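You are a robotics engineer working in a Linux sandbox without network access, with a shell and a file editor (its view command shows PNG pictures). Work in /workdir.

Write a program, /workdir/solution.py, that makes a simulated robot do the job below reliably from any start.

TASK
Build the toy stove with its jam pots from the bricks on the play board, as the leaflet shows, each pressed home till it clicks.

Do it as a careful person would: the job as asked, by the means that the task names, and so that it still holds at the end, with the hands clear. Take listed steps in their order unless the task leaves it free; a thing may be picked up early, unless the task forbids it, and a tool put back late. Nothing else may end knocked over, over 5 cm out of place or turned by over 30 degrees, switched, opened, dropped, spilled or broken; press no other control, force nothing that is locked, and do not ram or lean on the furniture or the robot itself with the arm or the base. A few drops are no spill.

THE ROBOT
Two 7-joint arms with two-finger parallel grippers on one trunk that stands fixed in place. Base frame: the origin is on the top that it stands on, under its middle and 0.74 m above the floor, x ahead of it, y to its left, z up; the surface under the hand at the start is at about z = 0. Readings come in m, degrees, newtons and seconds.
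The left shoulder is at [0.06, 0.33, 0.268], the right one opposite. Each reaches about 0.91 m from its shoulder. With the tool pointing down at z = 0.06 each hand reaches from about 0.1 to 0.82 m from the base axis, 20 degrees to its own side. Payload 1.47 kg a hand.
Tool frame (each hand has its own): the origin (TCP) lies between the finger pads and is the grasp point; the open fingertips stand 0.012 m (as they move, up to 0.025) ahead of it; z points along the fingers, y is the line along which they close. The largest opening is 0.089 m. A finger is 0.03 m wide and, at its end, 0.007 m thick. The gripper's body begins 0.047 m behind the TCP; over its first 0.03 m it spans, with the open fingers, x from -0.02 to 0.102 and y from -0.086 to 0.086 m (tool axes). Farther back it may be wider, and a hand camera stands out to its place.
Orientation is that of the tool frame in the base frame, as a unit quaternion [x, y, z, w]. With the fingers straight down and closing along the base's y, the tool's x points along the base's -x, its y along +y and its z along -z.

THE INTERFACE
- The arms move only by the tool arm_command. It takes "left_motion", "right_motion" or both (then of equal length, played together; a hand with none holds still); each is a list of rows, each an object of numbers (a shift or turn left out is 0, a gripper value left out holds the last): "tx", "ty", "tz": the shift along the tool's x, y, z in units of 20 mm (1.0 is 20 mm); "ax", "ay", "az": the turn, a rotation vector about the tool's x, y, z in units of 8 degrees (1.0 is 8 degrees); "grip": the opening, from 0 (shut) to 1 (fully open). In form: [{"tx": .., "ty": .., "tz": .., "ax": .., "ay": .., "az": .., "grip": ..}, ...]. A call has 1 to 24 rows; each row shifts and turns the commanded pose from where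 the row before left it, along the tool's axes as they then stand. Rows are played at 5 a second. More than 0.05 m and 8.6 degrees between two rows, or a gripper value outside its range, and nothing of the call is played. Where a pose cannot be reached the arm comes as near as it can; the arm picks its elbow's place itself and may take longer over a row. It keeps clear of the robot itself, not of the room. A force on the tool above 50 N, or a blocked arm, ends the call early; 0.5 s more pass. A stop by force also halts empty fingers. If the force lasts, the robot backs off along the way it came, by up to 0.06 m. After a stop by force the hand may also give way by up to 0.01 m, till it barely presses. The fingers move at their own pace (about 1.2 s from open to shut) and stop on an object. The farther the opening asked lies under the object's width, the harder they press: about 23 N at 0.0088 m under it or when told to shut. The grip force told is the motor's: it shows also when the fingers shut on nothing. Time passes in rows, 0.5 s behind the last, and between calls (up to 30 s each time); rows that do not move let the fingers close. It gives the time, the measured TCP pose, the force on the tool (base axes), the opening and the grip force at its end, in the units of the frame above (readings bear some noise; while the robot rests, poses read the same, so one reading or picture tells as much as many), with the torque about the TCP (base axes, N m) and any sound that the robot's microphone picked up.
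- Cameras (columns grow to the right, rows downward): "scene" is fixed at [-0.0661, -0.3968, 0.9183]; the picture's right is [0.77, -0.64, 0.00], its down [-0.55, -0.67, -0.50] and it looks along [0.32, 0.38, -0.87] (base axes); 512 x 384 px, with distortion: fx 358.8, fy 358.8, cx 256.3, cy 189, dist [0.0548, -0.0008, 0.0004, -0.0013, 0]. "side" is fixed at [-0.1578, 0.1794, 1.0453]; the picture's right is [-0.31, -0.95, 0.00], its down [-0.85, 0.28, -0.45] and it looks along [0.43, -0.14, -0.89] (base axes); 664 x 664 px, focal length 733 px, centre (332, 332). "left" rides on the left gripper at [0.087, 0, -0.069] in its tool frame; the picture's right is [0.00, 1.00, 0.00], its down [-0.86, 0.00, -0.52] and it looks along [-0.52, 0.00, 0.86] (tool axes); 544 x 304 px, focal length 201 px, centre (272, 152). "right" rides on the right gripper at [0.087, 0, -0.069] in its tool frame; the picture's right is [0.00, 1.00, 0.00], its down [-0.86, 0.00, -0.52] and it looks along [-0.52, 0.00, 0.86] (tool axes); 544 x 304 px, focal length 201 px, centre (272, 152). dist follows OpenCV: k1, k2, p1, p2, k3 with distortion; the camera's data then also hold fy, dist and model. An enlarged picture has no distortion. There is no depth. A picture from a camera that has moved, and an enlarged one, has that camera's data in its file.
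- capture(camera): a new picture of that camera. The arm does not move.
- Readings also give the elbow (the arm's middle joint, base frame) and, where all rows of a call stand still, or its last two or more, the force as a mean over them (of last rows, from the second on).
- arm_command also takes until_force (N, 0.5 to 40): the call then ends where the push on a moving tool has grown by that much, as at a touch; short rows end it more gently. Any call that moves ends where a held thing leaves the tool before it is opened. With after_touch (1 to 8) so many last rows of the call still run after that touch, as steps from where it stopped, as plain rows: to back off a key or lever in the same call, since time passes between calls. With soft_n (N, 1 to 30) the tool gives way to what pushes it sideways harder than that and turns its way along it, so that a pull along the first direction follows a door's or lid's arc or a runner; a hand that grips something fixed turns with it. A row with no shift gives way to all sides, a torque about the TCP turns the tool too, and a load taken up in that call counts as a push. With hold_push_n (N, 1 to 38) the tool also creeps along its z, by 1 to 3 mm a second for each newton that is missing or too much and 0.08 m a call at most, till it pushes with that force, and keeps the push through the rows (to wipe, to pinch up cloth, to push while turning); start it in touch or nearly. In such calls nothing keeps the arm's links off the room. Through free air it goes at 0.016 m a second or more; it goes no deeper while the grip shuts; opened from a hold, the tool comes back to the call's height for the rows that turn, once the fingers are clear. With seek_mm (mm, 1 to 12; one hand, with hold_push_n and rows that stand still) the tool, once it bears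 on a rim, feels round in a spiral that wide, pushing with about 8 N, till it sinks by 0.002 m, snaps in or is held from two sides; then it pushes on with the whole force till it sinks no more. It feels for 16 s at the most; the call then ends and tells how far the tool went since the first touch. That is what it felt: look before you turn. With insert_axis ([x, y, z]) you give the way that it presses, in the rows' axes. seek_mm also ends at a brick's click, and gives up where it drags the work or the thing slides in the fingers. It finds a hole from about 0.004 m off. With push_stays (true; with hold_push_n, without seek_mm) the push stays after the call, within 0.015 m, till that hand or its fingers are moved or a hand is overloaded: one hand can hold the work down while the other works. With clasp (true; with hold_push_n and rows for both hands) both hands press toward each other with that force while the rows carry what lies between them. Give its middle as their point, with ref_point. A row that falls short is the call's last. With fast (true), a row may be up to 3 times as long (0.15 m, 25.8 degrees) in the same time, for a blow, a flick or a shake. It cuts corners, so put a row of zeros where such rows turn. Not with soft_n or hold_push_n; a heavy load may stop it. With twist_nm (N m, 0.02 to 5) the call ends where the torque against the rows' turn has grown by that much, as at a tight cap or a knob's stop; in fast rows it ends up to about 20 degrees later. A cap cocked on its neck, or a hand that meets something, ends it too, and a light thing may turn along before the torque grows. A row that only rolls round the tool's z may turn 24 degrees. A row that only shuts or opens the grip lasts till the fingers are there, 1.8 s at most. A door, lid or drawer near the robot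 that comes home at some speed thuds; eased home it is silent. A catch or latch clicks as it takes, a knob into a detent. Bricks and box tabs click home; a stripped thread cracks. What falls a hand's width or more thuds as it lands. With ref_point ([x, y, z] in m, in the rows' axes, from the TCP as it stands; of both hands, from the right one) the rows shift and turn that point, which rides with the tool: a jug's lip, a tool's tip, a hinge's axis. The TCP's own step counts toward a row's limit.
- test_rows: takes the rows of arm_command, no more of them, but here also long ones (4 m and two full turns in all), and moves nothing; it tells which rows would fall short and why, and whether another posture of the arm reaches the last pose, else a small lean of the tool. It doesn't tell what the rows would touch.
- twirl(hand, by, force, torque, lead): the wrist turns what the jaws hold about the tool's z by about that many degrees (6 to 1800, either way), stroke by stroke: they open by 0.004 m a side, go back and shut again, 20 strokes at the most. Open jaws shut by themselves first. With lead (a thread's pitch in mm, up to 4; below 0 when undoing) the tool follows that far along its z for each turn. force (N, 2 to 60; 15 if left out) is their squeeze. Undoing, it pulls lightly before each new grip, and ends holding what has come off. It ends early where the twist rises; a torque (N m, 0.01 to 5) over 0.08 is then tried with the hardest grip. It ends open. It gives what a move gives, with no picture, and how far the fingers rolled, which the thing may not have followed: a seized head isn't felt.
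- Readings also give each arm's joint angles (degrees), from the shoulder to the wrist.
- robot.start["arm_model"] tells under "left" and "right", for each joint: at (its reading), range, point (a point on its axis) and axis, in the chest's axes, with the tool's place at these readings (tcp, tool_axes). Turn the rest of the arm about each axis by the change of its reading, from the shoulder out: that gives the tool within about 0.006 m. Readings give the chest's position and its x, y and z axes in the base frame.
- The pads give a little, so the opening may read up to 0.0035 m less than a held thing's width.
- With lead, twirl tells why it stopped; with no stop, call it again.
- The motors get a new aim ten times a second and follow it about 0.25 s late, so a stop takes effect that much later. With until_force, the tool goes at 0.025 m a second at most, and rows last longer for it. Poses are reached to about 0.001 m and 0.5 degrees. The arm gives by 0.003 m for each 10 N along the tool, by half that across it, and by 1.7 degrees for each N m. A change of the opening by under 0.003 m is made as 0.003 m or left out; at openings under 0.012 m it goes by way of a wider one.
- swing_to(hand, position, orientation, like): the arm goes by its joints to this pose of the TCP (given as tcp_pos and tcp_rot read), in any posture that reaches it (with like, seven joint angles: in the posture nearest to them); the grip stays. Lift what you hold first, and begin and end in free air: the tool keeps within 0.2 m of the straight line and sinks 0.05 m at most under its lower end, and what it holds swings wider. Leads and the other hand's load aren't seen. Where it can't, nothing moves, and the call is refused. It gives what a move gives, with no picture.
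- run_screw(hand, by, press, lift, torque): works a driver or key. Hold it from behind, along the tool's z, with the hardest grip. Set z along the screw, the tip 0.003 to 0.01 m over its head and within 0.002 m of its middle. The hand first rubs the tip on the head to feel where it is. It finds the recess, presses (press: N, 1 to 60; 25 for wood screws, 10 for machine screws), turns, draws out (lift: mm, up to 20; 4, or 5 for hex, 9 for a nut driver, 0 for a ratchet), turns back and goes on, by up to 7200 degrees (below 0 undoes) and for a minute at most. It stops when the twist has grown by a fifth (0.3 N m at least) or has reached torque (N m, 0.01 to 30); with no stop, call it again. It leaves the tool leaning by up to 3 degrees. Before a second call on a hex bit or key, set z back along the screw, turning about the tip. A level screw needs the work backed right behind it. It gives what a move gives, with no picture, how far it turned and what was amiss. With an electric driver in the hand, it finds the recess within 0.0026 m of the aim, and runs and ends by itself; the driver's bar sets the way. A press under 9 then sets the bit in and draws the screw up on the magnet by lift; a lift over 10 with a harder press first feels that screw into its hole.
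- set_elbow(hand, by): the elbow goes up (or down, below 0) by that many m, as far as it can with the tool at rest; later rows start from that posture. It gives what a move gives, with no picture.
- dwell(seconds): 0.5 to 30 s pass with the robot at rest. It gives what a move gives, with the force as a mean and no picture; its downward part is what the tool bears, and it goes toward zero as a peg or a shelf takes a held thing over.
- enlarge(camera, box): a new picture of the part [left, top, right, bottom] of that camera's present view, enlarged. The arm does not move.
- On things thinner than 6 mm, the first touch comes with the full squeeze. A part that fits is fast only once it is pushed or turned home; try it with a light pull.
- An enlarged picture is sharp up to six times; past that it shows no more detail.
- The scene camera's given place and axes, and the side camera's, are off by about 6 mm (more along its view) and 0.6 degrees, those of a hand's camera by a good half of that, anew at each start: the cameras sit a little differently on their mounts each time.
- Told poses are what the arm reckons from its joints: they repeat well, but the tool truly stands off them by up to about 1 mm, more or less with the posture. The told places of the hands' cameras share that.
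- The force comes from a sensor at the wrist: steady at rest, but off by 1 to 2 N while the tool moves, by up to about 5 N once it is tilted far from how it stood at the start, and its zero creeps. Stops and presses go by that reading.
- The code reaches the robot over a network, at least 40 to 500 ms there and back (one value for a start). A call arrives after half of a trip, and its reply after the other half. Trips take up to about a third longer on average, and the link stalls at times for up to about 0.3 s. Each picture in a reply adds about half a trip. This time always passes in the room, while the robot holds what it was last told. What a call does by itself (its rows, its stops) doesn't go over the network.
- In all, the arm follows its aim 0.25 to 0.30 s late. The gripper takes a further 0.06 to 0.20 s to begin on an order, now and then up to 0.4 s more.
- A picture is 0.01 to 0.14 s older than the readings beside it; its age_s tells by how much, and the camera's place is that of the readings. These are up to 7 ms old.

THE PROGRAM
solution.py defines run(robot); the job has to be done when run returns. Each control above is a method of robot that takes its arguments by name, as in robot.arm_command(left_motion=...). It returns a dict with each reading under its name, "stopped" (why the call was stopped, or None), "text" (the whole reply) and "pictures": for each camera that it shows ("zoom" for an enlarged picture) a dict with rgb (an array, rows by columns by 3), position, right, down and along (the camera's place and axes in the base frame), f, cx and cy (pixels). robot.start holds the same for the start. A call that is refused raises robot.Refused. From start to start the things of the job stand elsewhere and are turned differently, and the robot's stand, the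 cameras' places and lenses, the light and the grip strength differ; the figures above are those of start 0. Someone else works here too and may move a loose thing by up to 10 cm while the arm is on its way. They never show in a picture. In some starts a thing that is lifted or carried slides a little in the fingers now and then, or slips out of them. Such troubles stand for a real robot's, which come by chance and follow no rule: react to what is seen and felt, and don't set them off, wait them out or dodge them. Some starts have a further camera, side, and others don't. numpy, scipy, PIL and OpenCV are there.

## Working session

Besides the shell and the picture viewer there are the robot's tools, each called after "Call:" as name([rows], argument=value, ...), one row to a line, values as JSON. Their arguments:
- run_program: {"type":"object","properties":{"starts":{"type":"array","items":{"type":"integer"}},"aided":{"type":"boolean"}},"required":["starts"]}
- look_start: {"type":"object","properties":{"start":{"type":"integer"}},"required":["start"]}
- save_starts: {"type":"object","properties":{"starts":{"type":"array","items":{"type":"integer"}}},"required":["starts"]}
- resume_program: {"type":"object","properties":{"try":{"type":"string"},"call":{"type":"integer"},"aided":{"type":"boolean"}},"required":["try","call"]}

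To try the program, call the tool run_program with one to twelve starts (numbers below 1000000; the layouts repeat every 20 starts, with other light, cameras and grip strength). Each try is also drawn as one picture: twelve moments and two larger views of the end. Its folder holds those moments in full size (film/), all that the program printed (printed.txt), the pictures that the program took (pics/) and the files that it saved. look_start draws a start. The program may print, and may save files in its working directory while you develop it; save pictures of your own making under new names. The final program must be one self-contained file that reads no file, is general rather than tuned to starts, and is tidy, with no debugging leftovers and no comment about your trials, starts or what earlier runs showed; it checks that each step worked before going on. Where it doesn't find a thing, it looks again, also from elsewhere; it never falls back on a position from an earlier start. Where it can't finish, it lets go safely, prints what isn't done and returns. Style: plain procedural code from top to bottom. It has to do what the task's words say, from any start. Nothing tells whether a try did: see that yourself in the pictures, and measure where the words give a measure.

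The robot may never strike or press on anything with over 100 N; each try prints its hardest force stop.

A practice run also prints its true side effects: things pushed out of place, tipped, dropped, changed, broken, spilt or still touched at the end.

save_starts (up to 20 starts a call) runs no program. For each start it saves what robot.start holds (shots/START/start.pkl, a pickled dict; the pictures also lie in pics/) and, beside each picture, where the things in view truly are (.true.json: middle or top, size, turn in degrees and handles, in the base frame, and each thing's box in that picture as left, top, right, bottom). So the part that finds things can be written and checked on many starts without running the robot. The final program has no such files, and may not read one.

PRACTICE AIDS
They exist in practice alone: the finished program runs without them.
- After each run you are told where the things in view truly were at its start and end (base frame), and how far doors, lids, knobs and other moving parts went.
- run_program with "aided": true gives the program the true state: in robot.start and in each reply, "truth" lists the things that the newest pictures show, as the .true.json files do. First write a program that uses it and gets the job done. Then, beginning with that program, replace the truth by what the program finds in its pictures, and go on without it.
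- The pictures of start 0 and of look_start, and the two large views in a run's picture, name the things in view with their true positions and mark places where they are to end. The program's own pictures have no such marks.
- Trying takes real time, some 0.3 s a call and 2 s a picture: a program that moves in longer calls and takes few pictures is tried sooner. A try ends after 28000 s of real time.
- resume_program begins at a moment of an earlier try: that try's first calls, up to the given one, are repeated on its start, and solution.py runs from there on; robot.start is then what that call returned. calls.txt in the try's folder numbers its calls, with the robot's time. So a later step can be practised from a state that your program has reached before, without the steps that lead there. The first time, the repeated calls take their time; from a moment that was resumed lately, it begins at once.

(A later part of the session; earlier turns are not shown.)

```bash
cd /workdir && cat src/f_find.py src/g_plan.py
```

```text
# ---------------------------------------------------------------- finding the loose bricks

RANGE = 0.58


def alone(shape):
    return [(shape, np.eye(4))]


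def kinds_left(job):
    return [step[:2] for step in STEPS[len(job["model"]) - 1:]]


def kind_of(brick):
    return brick["colour"], brick["shape"]


def colour_of(job, view, shape, T, blockers):
    """Which of the colours that this shape is still wanted in the brick has; None if it has none of them.
    Its light is judged against the ground just round it, which shares its shadow."""
    size, inside, free = pixel_size(view, T[:3, 3]), silhouette(view, [body_solid(shape, T)]), silhouette(view, blockers) == 0
    mask = (cv2.erode(inside, disc(0.001 / size)) > 0) & free
    around = (cv2.dilate(inside, disc(0.02 / size)) > cv2.dilate(inside, disc(0.004 / size))) & free
    if not mask.any() or not around.any():
        return None
    board, table = job["tones"][view["hand"]]
    warmth, greenness, _ = (view["tone"][mask] - (board + table) / 2).T
    light = np.percentile(view["tone"][..., 2][mask], (50, 85)).mean() - np.median(view["tone"][..., 2][around])
    job["tone log"] = np.round([*np.percentile(warmth, (50, 80)), np.median(greenness), light], 2)  #D
    if np.percentile(warmth, 80) > 0.7:
        likely = ["yellow", "orange", "red"]
    elif np.median(warmth) < -0.2 or np.median(greenness) < -0.15:
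        likely = ["purple" if np.median(greenness) < 0.45 * np.median(warmth) else "blue"]
    else:
        likely = ["white", "grey", "black"] if light > -0.67 else ["black", "grey", "white"]
    return next((colour for colour in likely if (colour, shape) in kinds_left(job)), None)


def outline_misfit(view, bare, shape, T, others):
    """The share of a brick's upper face that shows bare ground, and the share just round the brick that doesn't."""
    size, (centre, half, is_round) = pixel_size(view, T[:3, 3]), body_solid(shape, T)
    inside, free = silhouette(view, solids_of(shape, T)), cv2.dilate(silhouette(view, others), disc(0.003 / size)) == 0
    axis = np.abs(T[2, :3]).argmax()
    lifted = pose(T[:3, axis] * np.sign(T[2, axis]) * 1.8 * half[axis]) @ centre
    upper = inside & silhouette(view, [(lifted, half, is_round)])
    within = (cv2.erode(upper, disc(0.0015 / size)) > 0) & free
    beyond = (cv2.dilate(inside, disc(0.008 / size)) > cv2.dilate(inside, disc(0.003 / size))) & free
    return (bare & within).sum() / (within.sum() + 1), (~bare & beyond).sum() / (beyond.sum() + 1)


def resting(shape, middle, floor, turn):
    """The brick in this orientation, lying on the floor with its middle over this point."""
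    depth = -apply(turn, surface_points(shape) - (0, 0, SHAPES[shape][2] / 2))[:, 2].min()
    return pose((*middle[:2], floor + depth)) @ turn @ pose((0, 0, -SHAPES[shape][2] / 2))


def upright_turns(shape):
    step = 15 if SHAPES[shape][0] < 3 else 6 if SHAPES[shape][0] < 6 else 4
    return [spin("z", yaw) for yaw in range(0, symmetry(shape), step)]


def fallen_turns(shape):
    sides = [spin("x", 90)] + ([spin("y", 90)] if shape in ("2x3 brick", "1x2 brick") else [])
    step = 10 if SHAPES[shape][0] < 6 else 5
    turns = [spin("z", yaw) @ side for side in sides for yaw in range(0, 360, step)] if SHAPES[shape][2] == TALL else []
    return turns + [turn @ spin("x", 180) for turn in upright_turns(shape)]


def grounded(job, view, shape, T):
    """The pose moved along the line of sight onto the table or the board, if it is about there."""
    if tilt_of(T) < 2.5:
        middle = middle_of(shape, T)
        T = level_pose(pose(middle - T[:3, 3]) @ T, middle[2] - SHAPES[shape][2] / 2)
    points = apply(T, surface_points(shape))
    lowest, on_board = points[:, 2].min(), cell_value(job["floor"], points + 0.5 * (points - points.mean(0))).all()
    change = (BOARD if on_board or lowest > BOARD / 2 else 0) - lowest
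    return nearer_and_farther(view, T, [change])[0] if -0.003 <= change <= 0.005 else T


def unexplained(view, shape, T, blockers):
    """The share of the clear edges within a brick's outline that its model doesn't have."""
    size = pixel_size(view, T[:3, 3])
    inside = cv2.erode(silhouette(view, [body_solid(shape, T)]), disc(0.001 / size)) > silhouette(view, blockers)
    pixels = project(view, apply(T, visible_edges(alone(shape), T, view["T"][:3, 3], (), 0.0006)[:, :3]))
    drawn = np.zeros(inside.shape, np.uint8)
    drawn[tuple(np.round(pixels[in_picture(view, pixels)]).astype(int).T[::-1])] = 1
    weight = view["strength"] ** 4 * inside
    return weight[cv2.dilate(drawn, disc(max(0.001 / size, 2))) == 0].sum() / (weight.sum() + 1e-9)


def fitted(job, view, bare, shape, T, others):
    """A brick fitted from this pose, with its merit."""
    blockers = view["fingers"]
    for _ in range(2):
        T, quality = refine([view], alone(shape), T, blockers, (T, (0.004, 0.004, 0.002, 0.15, 0.15, 0.15)), 0.0016)
    holes, spill = outline_misfit(view, bare, shape, T, others + blockers)
    colour = colour_of(job, view, shape, T, blockers)
    sunk = max(-0.003 - apply(T, surface_points(shape))[:, 2].min(), 0)
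    odd = unexplained(view, shape, T, blockers)
    return {"colour": colour, "shape": shape, "T": grounded(job, view, shape, T), "quality": quality, "holes": holes,
            "tone": job.get("tone log"), "raw": T, "odd": odd,  #D
            "merit": quality - holes - 0.6 * spill - 0.4 * odd - 50 * sunk - (colour is None)}


def best_fit(job, view, bare, shape, guesses, reach, others, tries=1):
    found = search(view, alone(shape), guesses, reach, view["fingers"])[:tries]
    return max((fitted(job, view, bare, shape, T, others) for _, T in found), key=lambda fit: fit["merit"])


def solids_round(job, spot):
    """The model, and the loose bricks but the one at this spot."""
    here = [brick for brick in job["loose"] if norm(middle_of(brick["shape"], brick["T"])[:2] - spot[:2]) < 0.02]
    return [body_solid(shape, T) for shape, T in all_parts(job, here)]


def shapes_left(job):
    return [shape for shape in SHAPES if shape in [kind[1] for kind in kinds_left(job)]]


def identify(job, view, spot, reach):
    """The brick that lies near a spot; None if no shape fits."""
    bare, floor = bare_ground(job, view)[1], float(cell_value(job["floor"], spot))
    shapes, others = shapes_left(job), solids_round(job, spot)

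    def guesses(shape, turns):
        return [resting(shape, spot, floor, turn) for turn in turns]

    def leaning(fit):
        middle = middle_of(fit["shape"], fit["T"])
        level = pose(turn=turn_of(level_pose(fit["T"], 0)))
        return [resting(fit["shape"], middle, 0, pose(turn=np.radians(lean) * np.array([np.cos(way), np.sin(way), 0]))
                        @ level @ spin("z", yaw))
                for lean in (9, 18) for way in np.arange(8) * np.pi / 4 for yaw in (-6, 0, 6)]

    def ranked(fits):
        return sorted(fits, key=lambda fit: -fit["merit"])

    def upright(tries):
        return [best_fit(job, view, bare, shape, guesses(shape, upright_turns(shape)), reach, others, tries) for shape in shapes]

    fits = ranked(upright(1))
    if fits[0]["merit"] < 0.65:
        fits = ranked(upright(3))
        fits = ranked(fits + [best_fit(job, view, bare, fit["shape"], leaning(fit), 0.012, others, 2) for fit in fits[:3]])
    if fits[0]["merit"] < 0.55:
        fits = ranked(fits + [best_fit(job, view, bare, shape, guesses(shape, fallen_turns(shape)), reach, others, 2)
                              for shape in shapes])
    log(job, "  identify", np.round(spot * 1000), *["| %s m%.2f q%.2f h%.2f o%.2f t%.0f" % (f["shape"], f["merit"], f["quality"], f["holes"], f["odd"], tilt_of(f["T"])) for f in fits[:3]])  #D
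    best = fits[0]
    return best if best["merit"] > 0.42 and best["quality"] > 0.5 and best["holes"] < 0.25 else None


def remember(job, brick):
    """Enter a brick, in place of any that was thought to lie there."""
    middle = middle_of(brick["shape"], brick["T"])
    job["loose"] = [other for other in job["loose"] if norm(middle_of(other["shape"], other["T"]) - middle) > 0.014] + [brick]
    log(job, "  found", brick["colour"], brick["shape"], fmt(brick["T"]), "raw z %.1f" % (1000 * brick.get("raw", brick["T"])[2, 3]), "m %.2f" % brick.get("merit", 0), brick.get("tone"))  #D


def forget(job, brick):
    job["loose"] = [other for other in job["loose"] if other is not brick]


def look_again(job, hand, brick):
    """Look closely at where a brick should lie. Gives the brick that does lie there, or None."""
    shape, spot = brick["shape"], middle_of(brick["shape"], brick["T"])
    view = look(job, hand, spot, 0.045 + 2 * half_size(shape).max())
    guesses = [brick["T"] @ spin("z", yaw) for yaw in (0, -4, 4)]
    seen = best_fit(job, view, bare_ground(job, view)[1], shape, guesses, 0.006, solids_round(job, spot))
    forget(job, brick)
    job["last seen"] = spot
    if seen["merit"] < 0.55:
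        log(job, "  doubt m%.2f q%.2f" % (seen["merit"], seen["quality"]))  #D
        other = identify(job, view, spot, 0.025)
        if seen["merit"] < 0.42 or (other and other["merit"] > seen["merit"] + 0.08):
            seen = other
    if seen:
        remember(job, seen)
    return seen


def glance(job, hand):
    """Take a whole view, bring the map and the list of bricks up to date, and look closely at what is new."""
    wide = look(job, hand)
    on_board, bare = bare_ground(job, wide)
    labels, _ = ndimage.label(bare)
    bare &= np.bincount(labels.ravel())[labels] > 600
    seen, free = map_view(job, wide, on_board & bare, bare)
    eye = wide["T"][:3, 3]
    for brick in job["loose"]:
        if norm(brick["T"][:2, 3] - eye[:2]) < eye[2] and in_picture(wide, project(wide, brick["T"][:3, 3]), 25) \
                and outline_misfit(wide, bare, brick["shape"], brick["T"], wide["fingers"])[0] > 0.4:
            log(job, "  gone?", kind_of(brick))  #D
            look_again(job, hand, brick)
    update_room(job)
    pixels = project(wide, np.dstack([CELLS, np.full(seen.shape, BOARD / 2)]))
    cut_off = ~in_picture(wide, pixels, 5) | (sample(cv2.dilate(silhouette(wide, wide["fingers"]), disc(9)), pixels) > 0)
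    large = cv2.dilate(cv2.morphologyEx(np.uint8(~free), cv2.MORPH_OPEN, disc(0.042 / CELL)), disc(0.01 / CELL))
    near = (norm(CELLS - eye[:2]) < 1.3 * eye[2]) & (norm(CELLS - job["centre"]) < RANGE)
    new = seen & ~free & (large == 0) & near
    job["cleared"] |= free & near
    for _ in range(30):
        known = cv2.dilate(silhouette(wide, [solid for part in all_parts(job) for solid in solids_of(*part)]), disc(3))
        new &= sample(known, pixels) == 0
        labels, count = ndimage.label(cv2.morphologyEx(np.uint8(new), cv2.MORPH_OPEN, np.ones((3, 3))))
        if not count:
            break
        patch = labels == 1 + np.bincount(labels.ravel())[1:].argmax()
        spot, brick = on_level(wide, pixels[patch].mean(0), 0.014), None
        if not (patch & cut_off).any():
            brick = identify(job, look(job, hand, spot, 0.13), spot, 0.012 + 0.3 * np.ptp(CELLS[patch], axis=0).max())
        if brick:
            remember(job, brick)
        if not brick or patch.sum() * CELL ** 2 < 0.002:
            new &= ~patch
        else:
            new &= norm(CELLS - CELLS[patch].mean(0)) > 0.008
    update_room(job)


def missing(job):
    """The kinds of brick that are still to be built in but whose place isn't known."""
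    wanted = kinds_left(job)
    for brick in job["loose"]:
        if kind_of(brick) in wanted:
            wanted.remove(kind_of(brick))
    return wanted


def in_sight(job, hand, tool, points):
    """Which points on the table this hand's camera would see well from a pose, with the fingers open."""
    lens = dict(job["lens"][hand], T=tool @ job["mount"][hand])
    eye = lens["T"][:3, 3]
    solids = robot_solids(job, 0.015) + [body_solid(shape, T) for shape, T in built_parts(job)[1::3]]
    solids += [(T, half + 0.004, False) for T, half, _ in finger_solids(tool, OPENING)]
    seen = in_picture(lens, project(lens, points), 25) & (norm(points[:, :2] - eye[:2]) < 1.1 * eye[2])
    seen[seen] = ~hidden(points[seen], eye, solids)
    return seen


def hunt(job, found):
    """Look from one place after another until found() is true: each time from where most is in sight of the
    ground that hasn't been seen bare yet, above all near the place where a brick was seen last."""
    if found():
        return True
    cells = CELLS[::4, ::4].reshape(-1, 2)
    cells = cells[(norm(cells - job["centre"]) < RANGE) & (cell_value(job["room"], cells) > 0.01)]
    points, views = np.column_stack([cells, np.full(len(cells), 0.01)]), []
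    for hand, x, y, yaw in product(HANDS, (0.1, 0.2, 0.3, 0.4), np.arange(-1, 5) * 0.12, range(0, 360, 45)):
        tool = downward((x, job["centre"][1] + HANDS[hand] * y, LOOKOUT), yaw)
        if effort(job, hand, tool) < 2 and gap_to_tall_things(job, tool, gripper_boxes(OPENING, OPENING)) > 0.03:
            views.append((hand, tool, in_sight(job, hand, tool, points)))
    likely = np.ones(len(cells))
    if job["last seen"] is not None:
        likely += 100 * np.exp(-(norm(cells - job["last seen"][:2]) / 0.1) ** 2)
    for _ in range(min(16, len(views))):
        open_ground = ~job["cleared"] & (cv2.dilate(np.uint8(footprints(job)), disc(3)) == 0)
        weights = likely * cell_value(open_ground, cells)
        worth = [weights[seen].sum() / (3 + effort(job, hand, tool) + (hand != job["busy"])) for hand, tool, seen in views]
        hand, tool, seen = views.pop(int(np.argmax(worth)))
        likely[seen] *= 0.5
        take_turn(job, hand)
        if travel(job, hand, tool, OPENING):
            glance(job, hand)
        if found():
            return True
    return False


# ---------------------------------------------------------------- choosing how to hold a brick
# A hold is a shape, its pose H in the tool's axes and its width between the fingers.

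GIVE = 0.003
MARGIN = 0.004
WIDEST = 0.075
TURN_COST = 30


def by_cost(options):
    """The (cost, option) pairs that are possible at all, the cheapest first."""
    return sorted((pair for pair in options if pair[0] < np.inf), key=lambda pair: pair[0])


def cheapest(options, surcharge):
    """The option of least cost, from (cost, option) pairs and a further cost that is slow to work out."""
    least, best = np.inf, None
    for cost, option in by_cost(options):
        if cost >= least:
            break
        cost += surcharge(option)
        if cost < least:
            least, best = cost, option
    return best and dict(best, cost=least)


def shortfall(gap, least, ample):
    """A cost that grows as a gap shrinks below what is ample."""
    return np.inf if gap < least else 3 * max((ample - gap) / (ample - least), 0) ** 2


def closing_frames(shape, up, step):
    """Axes, within the brick's, whose z is the side that lies up and whose y is a line to close along."""
    is_round = SHAPES[shape][3]
    if np.abs(up).argmax() == 2:
        frame, step = spin("x", 0 if up[2] > 0 else 180), step if is_round else 90
    else:
        frame, step = spin("z", heading(up) if is_round else 90 * round(heading(up) / 90)) @ spin("y", 90), 90
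    return [frame @ spin("z", yaw) for yaw in range(0, 360, step)]


def holds_on(shape, frames, pitches, offsets):
    """Holds that bite well enough, each with its cost. The tool is pitched about the closing line and offset
    across it, and the fingertips end a little above the brick's underside or above studs there."""
    for frame in frames:
        points = apply(inverse(frame), surface_points(shape))
        low, high = points.min(0), points.max(0)
        middle, width = (low + high) / 2, high[1] - low[1]
        faces = points[points[:, 1] < low[1] + 0.0002], points[points[:, 1] > high[1] - 0.0002]
        lifts = [lift + max(high[2] - low[2] - 0.032, 0) for lift in (0.0013, 0.0045, 0.008, 0.0105)]
        for pitch, offset, lift in product(pitches if width < WIDEST else (), offsets, lifts):
            height = low[2] + lift + FINGER_HALF * abs(np.sin(np.radians(pitch)))
            tips = pose((middle[0] + offset, middle[1], height)) @ spin("y", 180 + pitch)
            x, _, z = zip(*[apply(inverse(tips), face).T for face in faces])
            bite = min(np.minimum(-z[k], FINGER_HALF - np.abs(x[k])).max() for k in (0, 1))
            if bite > 0.003:
                H = inverse(frame @ tips @ pose((0, 0, -tip_reach(width - GIVE))))
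                cost = 0.02 / min(bite, 0.011) + abs(pitch) / 12 + 50 * abs(offset) + 0.002 / (lift + 0.003)
                yield cost, {"shape": shape, "H": H, "width": width}


def boxes_round(hold):
    return gripper_boxes(hold["width"] - GIVE, hold["width"] + 2 * MARGIN)


def seat_obstacles(job, step, skip=()):
    """Points that the gripper could meet at a step's seat, in the seat's axes."""
    seat = job["plate"] @ seat_of(step)
    points = apply(inverse(seat), obstacle_points(job, seat[:3, 3], skip))
    under = (np.abs(points[:, :2]) < half_size(step[1])[:2]).all(1) & (points[:, 2] < STUD_H + 0.0005)
    return points[(points[:, 2] > 0.0005) & ~under]


def seat_holds(job, step, skip):
    """The better holds with which a step's brick can be pressed home, each with its cost, the best first."""
    shape, points, holds = step[1], seat_obstacles(job, step, skip), []
    if (np.abs(points - (0, 0, SHAPES[shape][2] / 2)) < half_size(shape) - 0.001).all(1).any():
        return []
    for frame in closing_frames(shape, (0, 0, 1), 15):
        holds += by_cost((cost + shortfall(gap_to_points(inverse(hold["H"]), boxes_round(hold), points), 0.0018, 0.004), hold)
                         for cost, hold in holds_on(shape, [frame], (0, -10, 10), np.arange(-3, 4) * 0.0025))[:8]
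    return [(cost, hold) for cost, hold in by_cost(holds) if cost < min(cost for cost, _ in holds) + 3]


def effort(job, hand, tool, inner=0.195):
    """What it costs this hand to work at a pose, with the other one parked."""
    wrist = tool[:3, 3] - WRIST * tool[:3, 2]
    apart = min(norm(point[:2] - job["parking"][other_hand(hand)][:2, 3]) for point in (tool[:3, 3], wrist))
    return strain(job, hand, tool, inner) + shortfall(apart, 0.2, 0.3) + 0.1 * (hand != job["busy"])


def crowding(job, hand, tool, hold, obstacles):
    """What it costs to open or shut the fingers round a brick at a pose."""
    for tried_hand, tried in job["tried"]:
        if tried_hand == hand and norm(tried[:3, 3] - tool[:3, 3]) < 0.02 and norm(turn_of(inverse(tried) @ tool)) < 0.3:
            return np.inf
    boxes = boxes_round(hold)
    if gap_to_floor(job, tool, boxes) < 0.0006 or lowest_of(tool, boxes[1:]) < BOARD + 0.004:
        return np.inf
    cost = shortfall(gap_to_tall_things(job, tool, boxes), 0.003, 0.025)
    return cost if cost == np.inf else cost + shortfall(gap_to_points(tool, boxes, obstacles), 0.0015, 0.008)


def best_pick(job, options):
    obstacles = {}

    def surcharge(plan):
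        brick = plan["brick"]
        if id(brick) not in obstacles:
            obstacles[id(brick)] = obstacle_points(job, brick["T"][:3, 3], [brick])
        return crowding(job, plan["hand"], plan["tool"], plan["hold"], obstacles[id(brick)])

    return cheapest(options, surcharge)


def direct_plan(job, step, bricks, holds):
    """The best way to take one of these bricks so that the same hand can press it home; None if there is none."""
    options, seat = [], job["plate"] @ seat_of(step)
    for (cost, hold), hand in product(holds, HANDS):
        placing = inverse(hold["H"])
        cost += effort(job, hand, seat @ placing, 0.212)
        for brick, turn in product(bricks if cost < np.inf else (), range(0, 360, symmetry(step[1]))):
            if tilt_of(brick["T"]) < 30:
                tool = brick["T"] @ spin("z", turn) @ placing
                plan = {"hand": hand, "brick": brick, "tool": tool, "placing": placing, "seating cost": cost,
                        "hold": dict(hold, H=inverse(tool) @ brick["T"])}
                options.append((cost + effort(job, hand, tool), plan))
    return best_pick(job, options)


def turns_needed(shape, up):
    """How many quarter turns, each with a new grip, set a brick upright that lies with this side up."""
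    if abs(up[2]) > 0.7:
        return 0 if up[2] > 0 else 2
    return 1 if 2 * np.abs(np.cross(up, (0, 0, 1))) @ half_size(shape) < WIDEST else 2


def ways_to_rest(hold):
    """The tool's poses, each with its cost, that stand a held brick on a floor at the origin."""
    shape, H = hold["shape"], hold["H"]
    across = np.cross(H[1, :3], (0, 0, 1))
    sides = [across / (norm(across) + 1e-9)] if SHAPES[shape][3] else list(np.eye(3)[:2])
    for side, sign in product(sides + [np.array([0, 0, 1])], (1, -1)):
        up = sign * H[:3, :3] @ side
        if up[2] < -0.48 and abs(up[1]) < 0.3:
            tool = downward((0, 0, 0), 0)
            axis = np.cross(tool[:3, :3] @ up, (0, 0, 1))
            tool = pose(turn=axis * np.arccos(min(-up[2], 1)) / (norm(axis) + 1e-12)) @ tool
            middle = middle_of(shape, tool @ H)
            tool = pose((-middle[0], -middle[1], -apply(tool @ H, surface_points(shape))[:, 2].min())) @ tool
            boxes = boxes_round(hold)
            drop = max(0.001 - lowest_of(tool, boxes[:1]), 0.0105 - lowest_of(tool, boxes[1:]), 0)
            if drop < 0.0045:
                yield TURN_COST * turns_needed(shape, sign * side) + 600 * drop, pose((0, 0, drop)) @ tool


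def side_up(brick):
    """The direction, in a brick's axes, that lies nearest to the vertical."""
    up = brick["T"][2, :3]
    if np.abs(up).argmax() == 2:
        return 0, 0, np.sign(up[2])
    step = 5 if SHAPES[brick["shape"]][3] else 90
    return tuple(np.round(spin("z", step * round(heading(up) / step))[:3, 0], 3))


@lru_cache
def relay_holds(shape, up):
    """The holds on a brick that lies with this side up. Their cost includes that of the turns still needed after."""
    reach, pitches = max(half_size(shape).max(), 0.016), (0, -12, 12, -24, 24, -35, 35, -45, 45, -55, 55)
    holds = holds_on(shape, closing_frames(shape, up, 30), pitches, np.linspace(-reach, reach, 9))
    if turns_needed(shape, up) == 0:
        return by_cost(holds)
    return by_cost((cost + min([np.inf] + [rest for rest, _ in ways_to_rest(hold)]), hold) for cost, hold in holds)


def relay_plan(job, bricks, must_turn=False):
    """The best way to take one of these bricks only to set it down, upright or nearer to that, in the open."""
    options = []
    for brick, hand in product(bricks, HANDS):
        limit = TURN_COST * turns_needed(brick["shape"], side_up(brick)) if must_turn else np.inf
        for cost, hold in relay_holds(brick["shape"], side_up(brick)):
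            if cost < limit:
                tool = brick["T"] @ inverse(hold["H"])
                options.append((cost + effort(job, hand, tool),
                                {"hand": hand, "brick": brick, "tool": tool, "placing": None, "hold": dict(hold)}))
    return best_pick(job, options)


def free_spots(job, shape):
    """Places on even, bare ground with room for a brick and the fingers, the nearest to the model first."""
    taken = footprints(job) | (job["room"] < 0.05) | (job["slant of bare"] > 1.5)
    taken |= cv2.morphologyEx(np.uint8(job["floor"] > 0), cv2.MORPH_GRADIENT, disc(1)) > 0
    clear = ndimage.distance_transform_edt(~taken) * CELL > norm(half_size(shape)[:2]) + 0.02
    spots = CELLS[::8, ::8][clear[::8, ::8]]
    return spots[np.argsort(norm(spots - job["plate"][:2, 3] - (0.1, 0)))][:60]


def resting_plan(job, hand, hold, step, holds):
    """Where to set a held brick down: upright if may be, and so that it can be taken again for its next turn
    or, with one of these holds, for the step."""
    options = []
    for (cost, tool), spot, yaw in product(ways_to_rest(hold), free_spots(job, hold["shape"]), range(0, 360, 30)):
        tool = pose((*spot, cell_value(job["floor"], spot))) @ spin("z", yaw) @ tool
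        cost += effort(job, hand, tool, 0.212) + 4 * norm(spot - job["plate"][:2, 3] - (0.1, 0))
        options.append((cost, {"tool": tool}))

    def surcharge(option):
        tool = option["tool"]
        brick = {"shape": hold["shape"], "T": tool @ hold["H"]}
        cost = crowding(job, hand, tool, hold, obstacle_points(job, tool[:3, 3]))
        if cost == np.inf or not holds:
            return cost
        onward = direct_plan(job, step, [brick], holds[:8]) if tilt_of(brick["T"]) < 30 else relay_plan(job, [brick], True)
        return cost + (10 if onward is None else 0)

    return cheapest(by_cost(options)[:150], surcharge)
```

```bash
cd /workdir && cat src/h_hand.py src/y_run.py src/z_dev.py
```

```text
# ---------------------------------------------------------------- taking bricks and pressing them home

STIFFNESS = 2600
HOVER = 0.008


def above(T, height):
    return pose((0, 0, height)) @ T


def holding(job, hand, hold):
    return -0.006 < width_of(job, hand) - hold["width"] < 0.003


def feel_to(job, hand, poses):
    """Move gently; false if the tool meets something on the way."""
    return move(job, hand, poses, 0.0045, until_force=6)


def back_out(job, hand, distance=0.05):
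    move(job, hand, [tool_pose(job, hand) @ pose((0, 0, -distance))])


def pick_up(job, plan):
    """Go over a brick, look at it once more, take it and lift it."""
    hand, brick, hold = plan["hand"], plan["brick"], plan["hold"]
    take_turn(job, hand)
    hover = plan["tool"] @ pose((0, 0, -0.06))
    if not travel(job, hand, hover, hold["width"] + 2 * MARGIN, beyond=[plan["tool"]]):
        job["tried"].append((hand, plan["tool"]))
        return False
    seen = look_again(job, hand, brick)
    if seen is None or kind_of(seen) != kind_of(brick):
        return False
    change = inverse(brick["T"]) @ seen["T"]
    log(job, "  again", fmt(change))  #D
    if brick["shape"] == "small round brick":
        change = change @ spin("z", -heading(change[:3, 0]))
    if norm(change[:3, 3]) > 0.004 or norm(turn_of(change)) > np.radians(8):
        return False
    T = brick["T"] @ change
    tool = T @ inverse(hold["H"])
    move(job, hand, [tool @ pose((0, 0, -0.04))])
    feel_to(job, hand, [tool])
    if norm(tool_pose(job, hand)[:3, 3] - tool[:3, 3]) < 0.002:
        hold["H"] = inverse(tool_pose(job, hand)) @ T
        set_width(job, hand, 0)
        if holding(job, hand, hold):
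            forget(job, seen)
            job["held"][hand] = dict(hold, colour=seen["colour"])
            move(job, hand, [raised(tool_pose(job, hand), tool[2, 3] + 0.03)])
            return True
        set_width(job, hand, min(max(width_of(job, hand), hold["width"]) + 2 * MARGIN, OPENING))
    move(job, hand, [tool @ pose((0, 0, -0.06))])
    still = look_again(job, hand, seen)
    if still and norm(still["T"][:3, 3] - T[:3, 3]) < 0.003:
        job["tried"].append((hand, tool))
    return False


def measure_hold(job, hand, view=None):
    """Find how the brick sits between the fingers, where it may have slid or turned."""
    hold, tool = job["held"][hand], tool_pose(job, hand)
    shape, parts = hold["shape"], alone(hold["shape"])
    view = view or look(job, hand, middle_of(shape, tool @ hold["H"]), 0.03 + 2 * half_size(shape).max())
    pads = pose((0, 0, tip_reach(hold["width"]) - 0.005))

    def fit(guesses, reach):
        T = search(view, parts, [tool @ H for H in guesses], reach, view["fingers"])[0][1]
        return refine([view], parts, T, view["fingers"], (T, (0.002, 0.002, 0.002, 0.05, 0.05, 0.1)))

    T, quality = fit([hold["H"]], 0.002)
    if quality < 0.6 or norm((inverse(tool) @ T)[:3, 3] - hold["H"][:3, 3]) > 0.0015:
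        yaws = (-12, 0, 12) if shape.startswith("round") else (0,)
        slid = [pose((0, 0, down)) @ pads @ spin("y", pitch) @ inverse(pads) @ hold["H"] @ spin("z", yaw)
                for down in (-0.004, 0, 0.004, 0.008) for pitch in range(-30, 31, 6) for yaw in yaws]
        T, quality = max((T, quality), fit(slid, 0.012), key=lambda result: result[1])
    log(job, "  hold", fmt(inverse(hold["H"]) @ inverse(tool) @ T), "q %.2f" % quality, "H", fmt(inverse(tool) @ T))  #D
    if quality > 0.45:
        hold["H"] = inverse(tool) @ T
    return quality > 0.45


def seating_pose(seat, hold, placing):
    """The tool's pose, turned about as planned, that has the held brick on its seat."""
    turn = heading((placing @ hold["H"])[:3, 0])
    if symmetry(hold["shape"]) >= 90:
        turn -= wrap(turn, symmetry(hold["shape"]))
    return seat @ spin("z", turn) @ inverse(hold["H"])


def away_from_neighbours(job, step):
    """The direction, in the seat's axes, that leads off the bricks which stand close beside it."""
    points, half = seat_obstacles(job, step), half_size(step[1])[:2]
    points = points[(points[:, 2] > STUD_H + 0.001) & (np.abs(points[:, :2]) < half + 0.002).all(1), :2]
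    way = -(np.sign(points) * (np.abs(points) > half)).sum(0)
    way = np.sign(way) * (np.abs(way) > 0.5 * np.abs(way).max())
    return np.array([*way, 0])


def push_down(job, hand, depth, force):
    """Push straight down, by about this depth, till the force is reached; then take the force off."""
    rest = job["read"][hand + "_contact_force"][2]
    move(job, hand, [above(tool_pose(job, hand), -depth - force / STIFFNESS)], 0.0013, until_force=force)
    load = job["read"][hand + "_contact_force"][2] - rest
    if load > 4:
        move(job, hand, [above(tool_pose(job, hand), (load - 1) / STIFFNESS)])


def clicked(job):
    """Whether a brick has clicked home, and none has popped off since."""
    return [sound for sound in job["heard"] if sound in ("click", "pop")][-1:] == ["click"]


def reach_seat(job, hand, step, placing):
    """Carry the brick to a place over its seat, from where the model is seen as it stands now."""
    hold = job["held"][hand]
    height = max(model_top(job) + 0.02 - BOARD - seat_of(step)[2, 3], 0.035)
    for _ in range(3):
        before = job["plate"]
        goal = seating_pose(before @ seat_of(step), hold, placing)
        if strain(job, hand, goal) == np.inf or not travel(job, hand, above(goal, height), load=hold, beyond=[goal]):
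            return False
        if not (holding(job, hand, hold) and measure_hold(job, hand) and find_plate(job, hand)):
            return False
        if norm((above(seating_pose(job["plate"] @ seat_of(step), hold, placing), height) - tool_pose(job, hand))[:3, 3]) < 0.02:
            tool = seating_pose(np.eye(4), hold, placing)
            return gap_to_points(tool, boxes_round(hold), seat_obstacles(job, step)) > 0.0008 and tool[2, 2] < -0.9
    return False


def aim_at_seat(job, hand, step, placing, trusting):
    """Lower the held brick to just over its studs and see both in one view: gives the seat's pose, or None.
    If trusting, the last sight of the model will do where this view shows too little of it."""
    hold, seat = job["held"][hand], seat_of(step)
    goal = seating_pose(job["plate"] @ seat @ pose(0.002 * away_from_neighbours(job, step) + (0, 0, HOVER)), hold, placing)
    move(job, hand, [above(goal, max(tool_pose(job, hand)[2, 3] - goal[2, 3] - 0.004, 0))])
    if not feel_to(job, hand, [goal]) or not holding(job, hand, hold):
        return None
    view = look(job, hand, (job["plate"] @ seat)[:3, 3], 0.11)
    measure_hold(job, hand, view)
    plate = fit_plate(job, view, job["plate"], 0.005, blockers=held_solids(job, hand))
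    if plate is None:
        return job["plate"] @ seat if trusting else None
    return plate @ seat


def press_on(job, hand, step, placing, seat):
    """Press the held brick onto its studs. True once it is on them, whether or not it has clicked."""
    hold, force = job["held"][hand], 24 if len(stud_places(step[1])) > 2 else 18
    seat = seat @ pose(0.0003 * away_from_neighbours(job, step))
    for _ in range(2):
        goal = seating_pose(seat, hold, placing)
        log(job, "  hover", fmt(inverse(seat) @ tool_pose(job, hand) @ hold["H"]))  #D
        if norm((goal - tool_pose(job, hand))[:2, 3]) > 0.005 or tool_pose(job, hand)[2, 3] < goal[2, 3] + 0.002:
            return False
        for height in (0.0054, 0.0068, 0.0054):
            move(job, hand, [above(goal, height)])
            if norm((goal - tool_pose(job, hand))[:2, 3]) < 0.00055:
                break
        log(job, "  before", fmt(inverse(goal @ hold["H"]) @ tool_pose(job, hand) @ hold["H"]))  #D
        job["heard"].clear()
        push_down(job, hand, 0.008, force)
        log(job, "  after", clicked(job), fmt(inverse(goal @ hold["H"]) @ tool_pose(job, hand) @ hold["H"]))  #D
        if "click" in job["heard"]:
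            return True
        if not holding(job, hand, hold):
            return False
        if tool_pose(job, hand)[2, 3] < goal[2, 3] + 0.0032:
            measure_hold(job, hand)
            off = (inverse(seat) @ tool_pose(job, hand) @ hold["H"])[:3, 3]
            return off[2] < 0.0034 and norm(off[:2]) < 0.003
    return False


def let_go(job, hand):
    set_width(job, hand, job["held"].pop(hand)["width"] + 2 * MARGIN)


def stands_proud(job, hand, step):
    """By how much a step's brick stands above its seat; None if it isn't there."""
    shape, seat = step[1], seat_of(step)
    view = look(job, hand, middle_of(shape, job["plate"] @ seat), 0.12)
    plate = fit_plate(job, view, job["plate"], 0.006, blockers=solids_of(shape, job["plate"] @ seat))
    if plate is None:
        return None
    job["plate"] = level_pose(plate, BOARD)
    blockers = view["fingers"] + [body_solid(part, plate @ P) for part, P in job["model"]]
    T = search(view, alone(shape), [above(plate @ seat, lift) for lift in (0, 0.002)], 0.001, blockers)[0][1]
    T, quality = refine([view], alone(shape), T, blockers, (plate @ seat, (0.00005, 0.00005, 0.004, 0.03, 0.03, 0.01)))
    log(job, "  proud", fmt(inverse(plate @ seat) @ T), "q %.2f" % quality)  #D
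    foot = half_size(shape) * [(1, 1, 0), (1, -1, 0), (-1, 1, 0), (-1, -1, 0)]
    return apply(inverse(plate @ seat) @ T, foot)[:, 2].max() if quality > 0.5 else None


def pressing_pose(job, hand, step):
    """Where the shut fingertips bear on the middle of a step's brick, as nearly as its neighbours let them."""
    seat, obstacles, options = job["plate"] @ seat_of(step), seat_obstacles(job, step), []
    for yaw, offset in product(range(0, 360, 15), (0, -0.004, 0.004, -0.008, 0.008)):
        tool = downward((0, 0, SHAPES[step[1]][2] + STUD_H + tip_reach(0)), yaw) @ pose((offset, 0, 0))
        turn = norm(turn_of(inverse(tool_pose(job, hand)) @ seat @ tool))
        options.append((effort(job, hand, seat @ tool) + turn + 200 * abs(offset), {"tool": tool}))
    best = cheapest(options, lambda option: shortfall(
        gap_to_points(above(option["tool"], -0.001), gripper_boxes(0, 0), obstacles), 0.001, 0.004))
    return best and seat @ best["tool"]


def press_with_tips(job, hand, step, force):
    """Press a brick that sits on its studs with the shut fingertips."""
    tool = pressing_pose(job, hand, step)
    if tool is not None and travel(job, hand, above(tool, 0.03), 0.04):
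        set_width(job, hand, 0)
        if feel_to(job, hand, [above(tool, 0.006)]):
            push_down(job, hand, 0.007, force)
        move(job, hand, [above(tool, 0.04)])
        set_width(job, hand, 0.05)


def fit_on(job, hand, step, placing):
    """Build the held brick in, and see that it is home."""
    for attempt in range(4):
        if not reach_seat(job, hand, step, placing):
            return False
        seat = aim_at_seat(job, hand, step, placing, attempt > 0)
        if seat is not None and press_on(job, hand, step, placing, seat):
            break
    else:
        return False
    let_go(job, hand)
    move(job, hand, [above(tool_pose(job, hand), 0.05)])
    doubtful = "pop" in job["heard"]
    for force in (32, 38, None):
        proud = stands_proud(job, hand, step)
        if proud is not None and proud < 0.0012 and (force is None or (clicked(job) and not doubtful)):
            return True
        if force and (proud is not None or clicked(job)):
            press_with_tips(job, hand, step, force)
            doubtful = False
    if proud is None and clicked(job):
        return True
    job["last seen"] = seat[:3, 3]
    remember(job, {"colour": step[0], "shape": step[1], "T": above(job["plate"] @ seat_of(step), proud or STUD_H)})
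    look_again(job, hand, job["loose"][-1])
    return False


def put_down(job, hand, step=None, holds=()):
    """Set the held brick down on a free spot."""
    hold = job["held"][hand]
    move(job, hand, [raised(tool_pose(job, hand), 0.13)])
    for _ in range(6):
        if not holding(job, hand, hold):
            return
        measure_hold(job, hand)
        plan = resting_plan(job, hand, hold, step, holds if step and step[:2] == kind_of(hold) else ())
        if plan is None:
            return
        job["tried"].append((hand, plan["tool"]))
        if travel(job, hand, above(plan["tool"], 0.025), load=hold, beyond=[plan["tool"]]) and holding(job, hand, hold):
            before = hold["H"]
            measure_hold(job, hand)
            feel_to(job, hand, [plan["tool"] @ before @ inverse(hold["H"])])
            T = tool_pose(job, hand) @ hold["H"]
            let_go(job, hand)
            back_out(job, hand, 0.06)
            job["tried"].pop()
            brick = {"colour": hold["colour"], "shape": hold["shape"], "T": T}
            remember(job, brick)
            look_again(job, hand, brick)
            return


# ---------------------------------------------------------------- the job


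def new_job(robot):
    start = robot.start
    job = {"robot": robot, "read": start, "model": [("base plate", np.eye(4))], "loose": [], "tones": {}, "held": {},
           "plate": spin("z", -90), "centre": np.array([0.28, 0.0]), "board": np.zeros(CELLS.shape[:2], bool),
           "slant of seen": np.full(CELLS.shape[:2], np.inf), "slant of bare": np.full(CELLS.shape[:2], np.inf),
           "shoulder": {}, "roll sense": {}, "mount": {}, "lens": {}, "correction": {}, "parking": {},
           "cleared": np.zeros(CELLS.shape[:2], bool), "heard": [], "given up": 0, "busy": None, "tried": [], "last seen": None}
    for hand in HANDS:
        arm, view = start["arm_model"][hand], make_view(start["pictures"][hand])
        job["shoulder"][hand] = np.add(arm["point"][0], start["chest position"])[:2]
        job["roll sense"][hand] = -np.sign(np.dot(arm["axis"][6], arm["tool_axes"][2]))
        job["mount"][hand] = inverse(tool_pose(job, hand)) @ view["T"]
        job["lens"][hand] = {key: view[key] for key in ("f", "centre", "size")}
        job["correction"][hand] = np.eye(4)
    update_room(job)
    return job


def stand_aside(job, hand):
    side = HANDS[hand]
    goal = parking_pose(job, hand, side * (PARKED + max(side * job["centre"][1], 0)))
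    return arrived(job, hand, goal) or sweep(job, hand, goal)


def get_ready(job):
    """With each hand in turn: find the base plate, calibrate the camera on it, and look over that side."""
    for hand, side in HANDS.items():
        for shift, yaw in ((0.03, 90), (-0.08, 0), (0.15, 90), (0.03, 0), (-0.2, 90)):
            stand_aside(job, other_hand(hand))
            place = np.array([0.29, job["centre"][1] + side * shift, LOOKOUT])
            sweep(job, hand, downward(pushed_out(job, hand, place), side * yaw), OPENING)
            if spot_plate(job, hand):
                job["centre"] = job["plate"][:2, 3]
                stand_aside(job, other_hand(hand))
                if calibrate(job, hand):
                    break
        else:
            return False
        for distance in (0.03, 0.25, 0.5):
            place = np.array([0.31, job["centre"][1] + side * distance, LOOKOUT])
            if sweep(job, hand, downward(pushed_out(job, hand, place), side * 90)):
                glance(job, hand)
        job["busy"] = hand
    for hand, side in HANDS.items():
        job["parking"][hand] = in_the_open(job, hand, parking_pose(job, hand, job["centre"][1] + side * PARKED))
    return True


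def bricks_for(job, step):
    return [brick for brick in job["loose"] if kind_of(brick) == step[:2]]


def in_the_way(job, step, bricks):
    """The other loose bricks that lie close to these or to the step's seat."""
    places = [brick["T"][:2, 3] for brick in bricks] + [(job["plate"] @ seat_of(step))[:2, 3]]
    return [brick for brick in job["loose"] if kind_of(brick) != step[:2] and norm(places - brick["T"][:2, 3]).min() < 0.08]


def choose_plan(job, step, holds, first):
    """Take a brick straight to its seat; failing that move it to a better place, or move what hinders it."""
    bricks = bricks_for(job, step)
    plan = direct_plan(job, step, bricks, holds)
    if holds and (plan is None or (first and plan["cost"] > 7.5)):
        relay = relay_plan(job, bricks)
        if plan is None or (relay and relay["cost"] + plan["seating cost"] - 2 < plan["cost"]):
            plan = relay
    return plan or relay_plan(job, in_the_way(job, step, bricks))


def build_step(job, step):
    job["tried"] = []
    for attempt in range(14):
        if len(missing(job)) > job["given up"]:
            job["cleared"][:] = False
            hunt(job, lambda: len(missing(job)) <= job["given up"])
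        if not bricks_for(job, step):
            job["cleared"][:] = False
            job["loose"] = [brick for brick in job["loose"] if brick["shape"] != step[1]]
            if not hunt(job, lambda: bricks_for(job, step)):
                return False
        job["given up"] = len(missing(job))
        holds = seat_holds(job, step, bricks_for(job, step))
        plan = choose_plan(job, step, holds, attempt == 0)
        if plan is None:
            log(job, "no plan")  #D
            job["tried"], job["last seen"] = [], bricks_for(job, step)[0]["T"][:3, 3]
            forget(job, bricks_for(job, step)[0])
            continue
        hand = plan["hand"]
        log(job, "plan", hand, "direct" if plan["placing"] is not None else "RELAY", plan["brick"]["colour"], "cost %.2f" % plan["cost"], "tool", fmt(plan["tool"]), "H", fmt(plan["hold"]["H"]))  #D
        if not pick_up(job, plan):
            continue
        if plan["placing"] is not None and fit_on(job, hand, step, plan["placing"]):
            return True
        if hand in job["held"]:
            put_down(job, hand, step, holds)
        if hand in job["held"]:
            if holding(job, hand, job["held"][hand]):
                return False
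            log(job, "LOST")  #D
            job["last seen"] = tool_pose(job, hand)[:3, 3]
            del job["held"][hand]
            move(job, hand, [raised(tool_pose(job, hand), 0.15)])
    return False


def run(robot):
    job = new_job(robot)
    if get_ready(job):
        hunt(job, lambda: not missing(job))
        job["given up"] = len(missing(job))
        log(job, "MISSING", missing(job), len(job["loose"]))  #D
        pickle.dump({k: v for k, v in job.items() if k != "robot"}, open("job.pkl", "wb"))  #D
        for step in STEPS[:DEV_STEPS]:
            log(job, "STEP", len(job["model"]), step)  #D
            pickle.dump({k: v for k, v in job.items() if k != "robot"}, open("job%02d.pkl" % len(job["model"]), "wb"))  #D
            if not build_step(job, step):
                break
            job["model"].append((step[1], seat_of(step)))
    for hand in HANDS:
        park(job, hand)
    for colour, shape, *_ in STEPS[len(job["model"]) - 1:DEV_STEPS]:
        print("Not built in:", colour, shape)


import re, pickle, time, os  #D
np.set_printoptions(suppress=True, linewidth=200)  #D
def fmt(T): return '%s %s' % (np.round(T[:3, 3] * 1000, 1), np.round(Rotation.from_matrix(T[:3, :3]).as_euler('xyz', degrees=True), 1))  #D
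def log(job, *a):  #D
    with open('log.txt', 'a') as f: print('%6.1f' % job['read']['t'], *a, file=f)  #D
def trace(job, h, n, options):  #D
    r = job['read']; std = ('t:', 'left_', 'right_', 'chest')  #D
    extra = [l[:130] for l in r['text'].split('\n') if not l.startswith(std) and 'joints allow' not in l]  #D
    y, lean = yaw_and_lean(tool_pose(job, h))  #D
    log(job, '    >', h[0], n, options or '', np.round(np.array(r[h + '_tcp_pos']) * 1000, 1), 'yaw %.1f lean %.1f' % (y, np.degrees(norm(lean))), 'F', r[h + '_contact_force'], 'w %.1f %.0f' % (r[h + '_gripper_width'] * 1000, r[h + '_grasp_force']), np.round(r[h + '_joint angles']).astype(int), *extra)  #D
def keep(job, view):  #D
    job['pictures'] = job.get('pictures', 0) + 1  #D
    os.makedirs('views', exist_ok=True)  #D
    data = {k: view[k] for k in ('T', 'told', 'f', 'centre', 'fingers', 'hand')}; data['rgb'] = np.uint8(view['rgb'])  #D
    data['job'] = {k: job[k] for k in ('plate', 'model', 'loose', 'tones', 'shoulder', 'correction', 'read') if k in job}  #D
    pickle.dump(data, open('views/%03d.pkl' % job['pictures'], 'wb'))  #D
    log(job, '    picture', job['pictures'], view['hand'], 'zoom %.1f' % (view['f'] / 201))  #D
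DEV_STEPS = 16  #D
_run = run  #D
def run(robot):  #D
    import traceback  #D
    try: _run(robot)  #D
    except Exception: open('log.txt', 'a').write(traceback.format_exc()); print('CRASH')  #D
```

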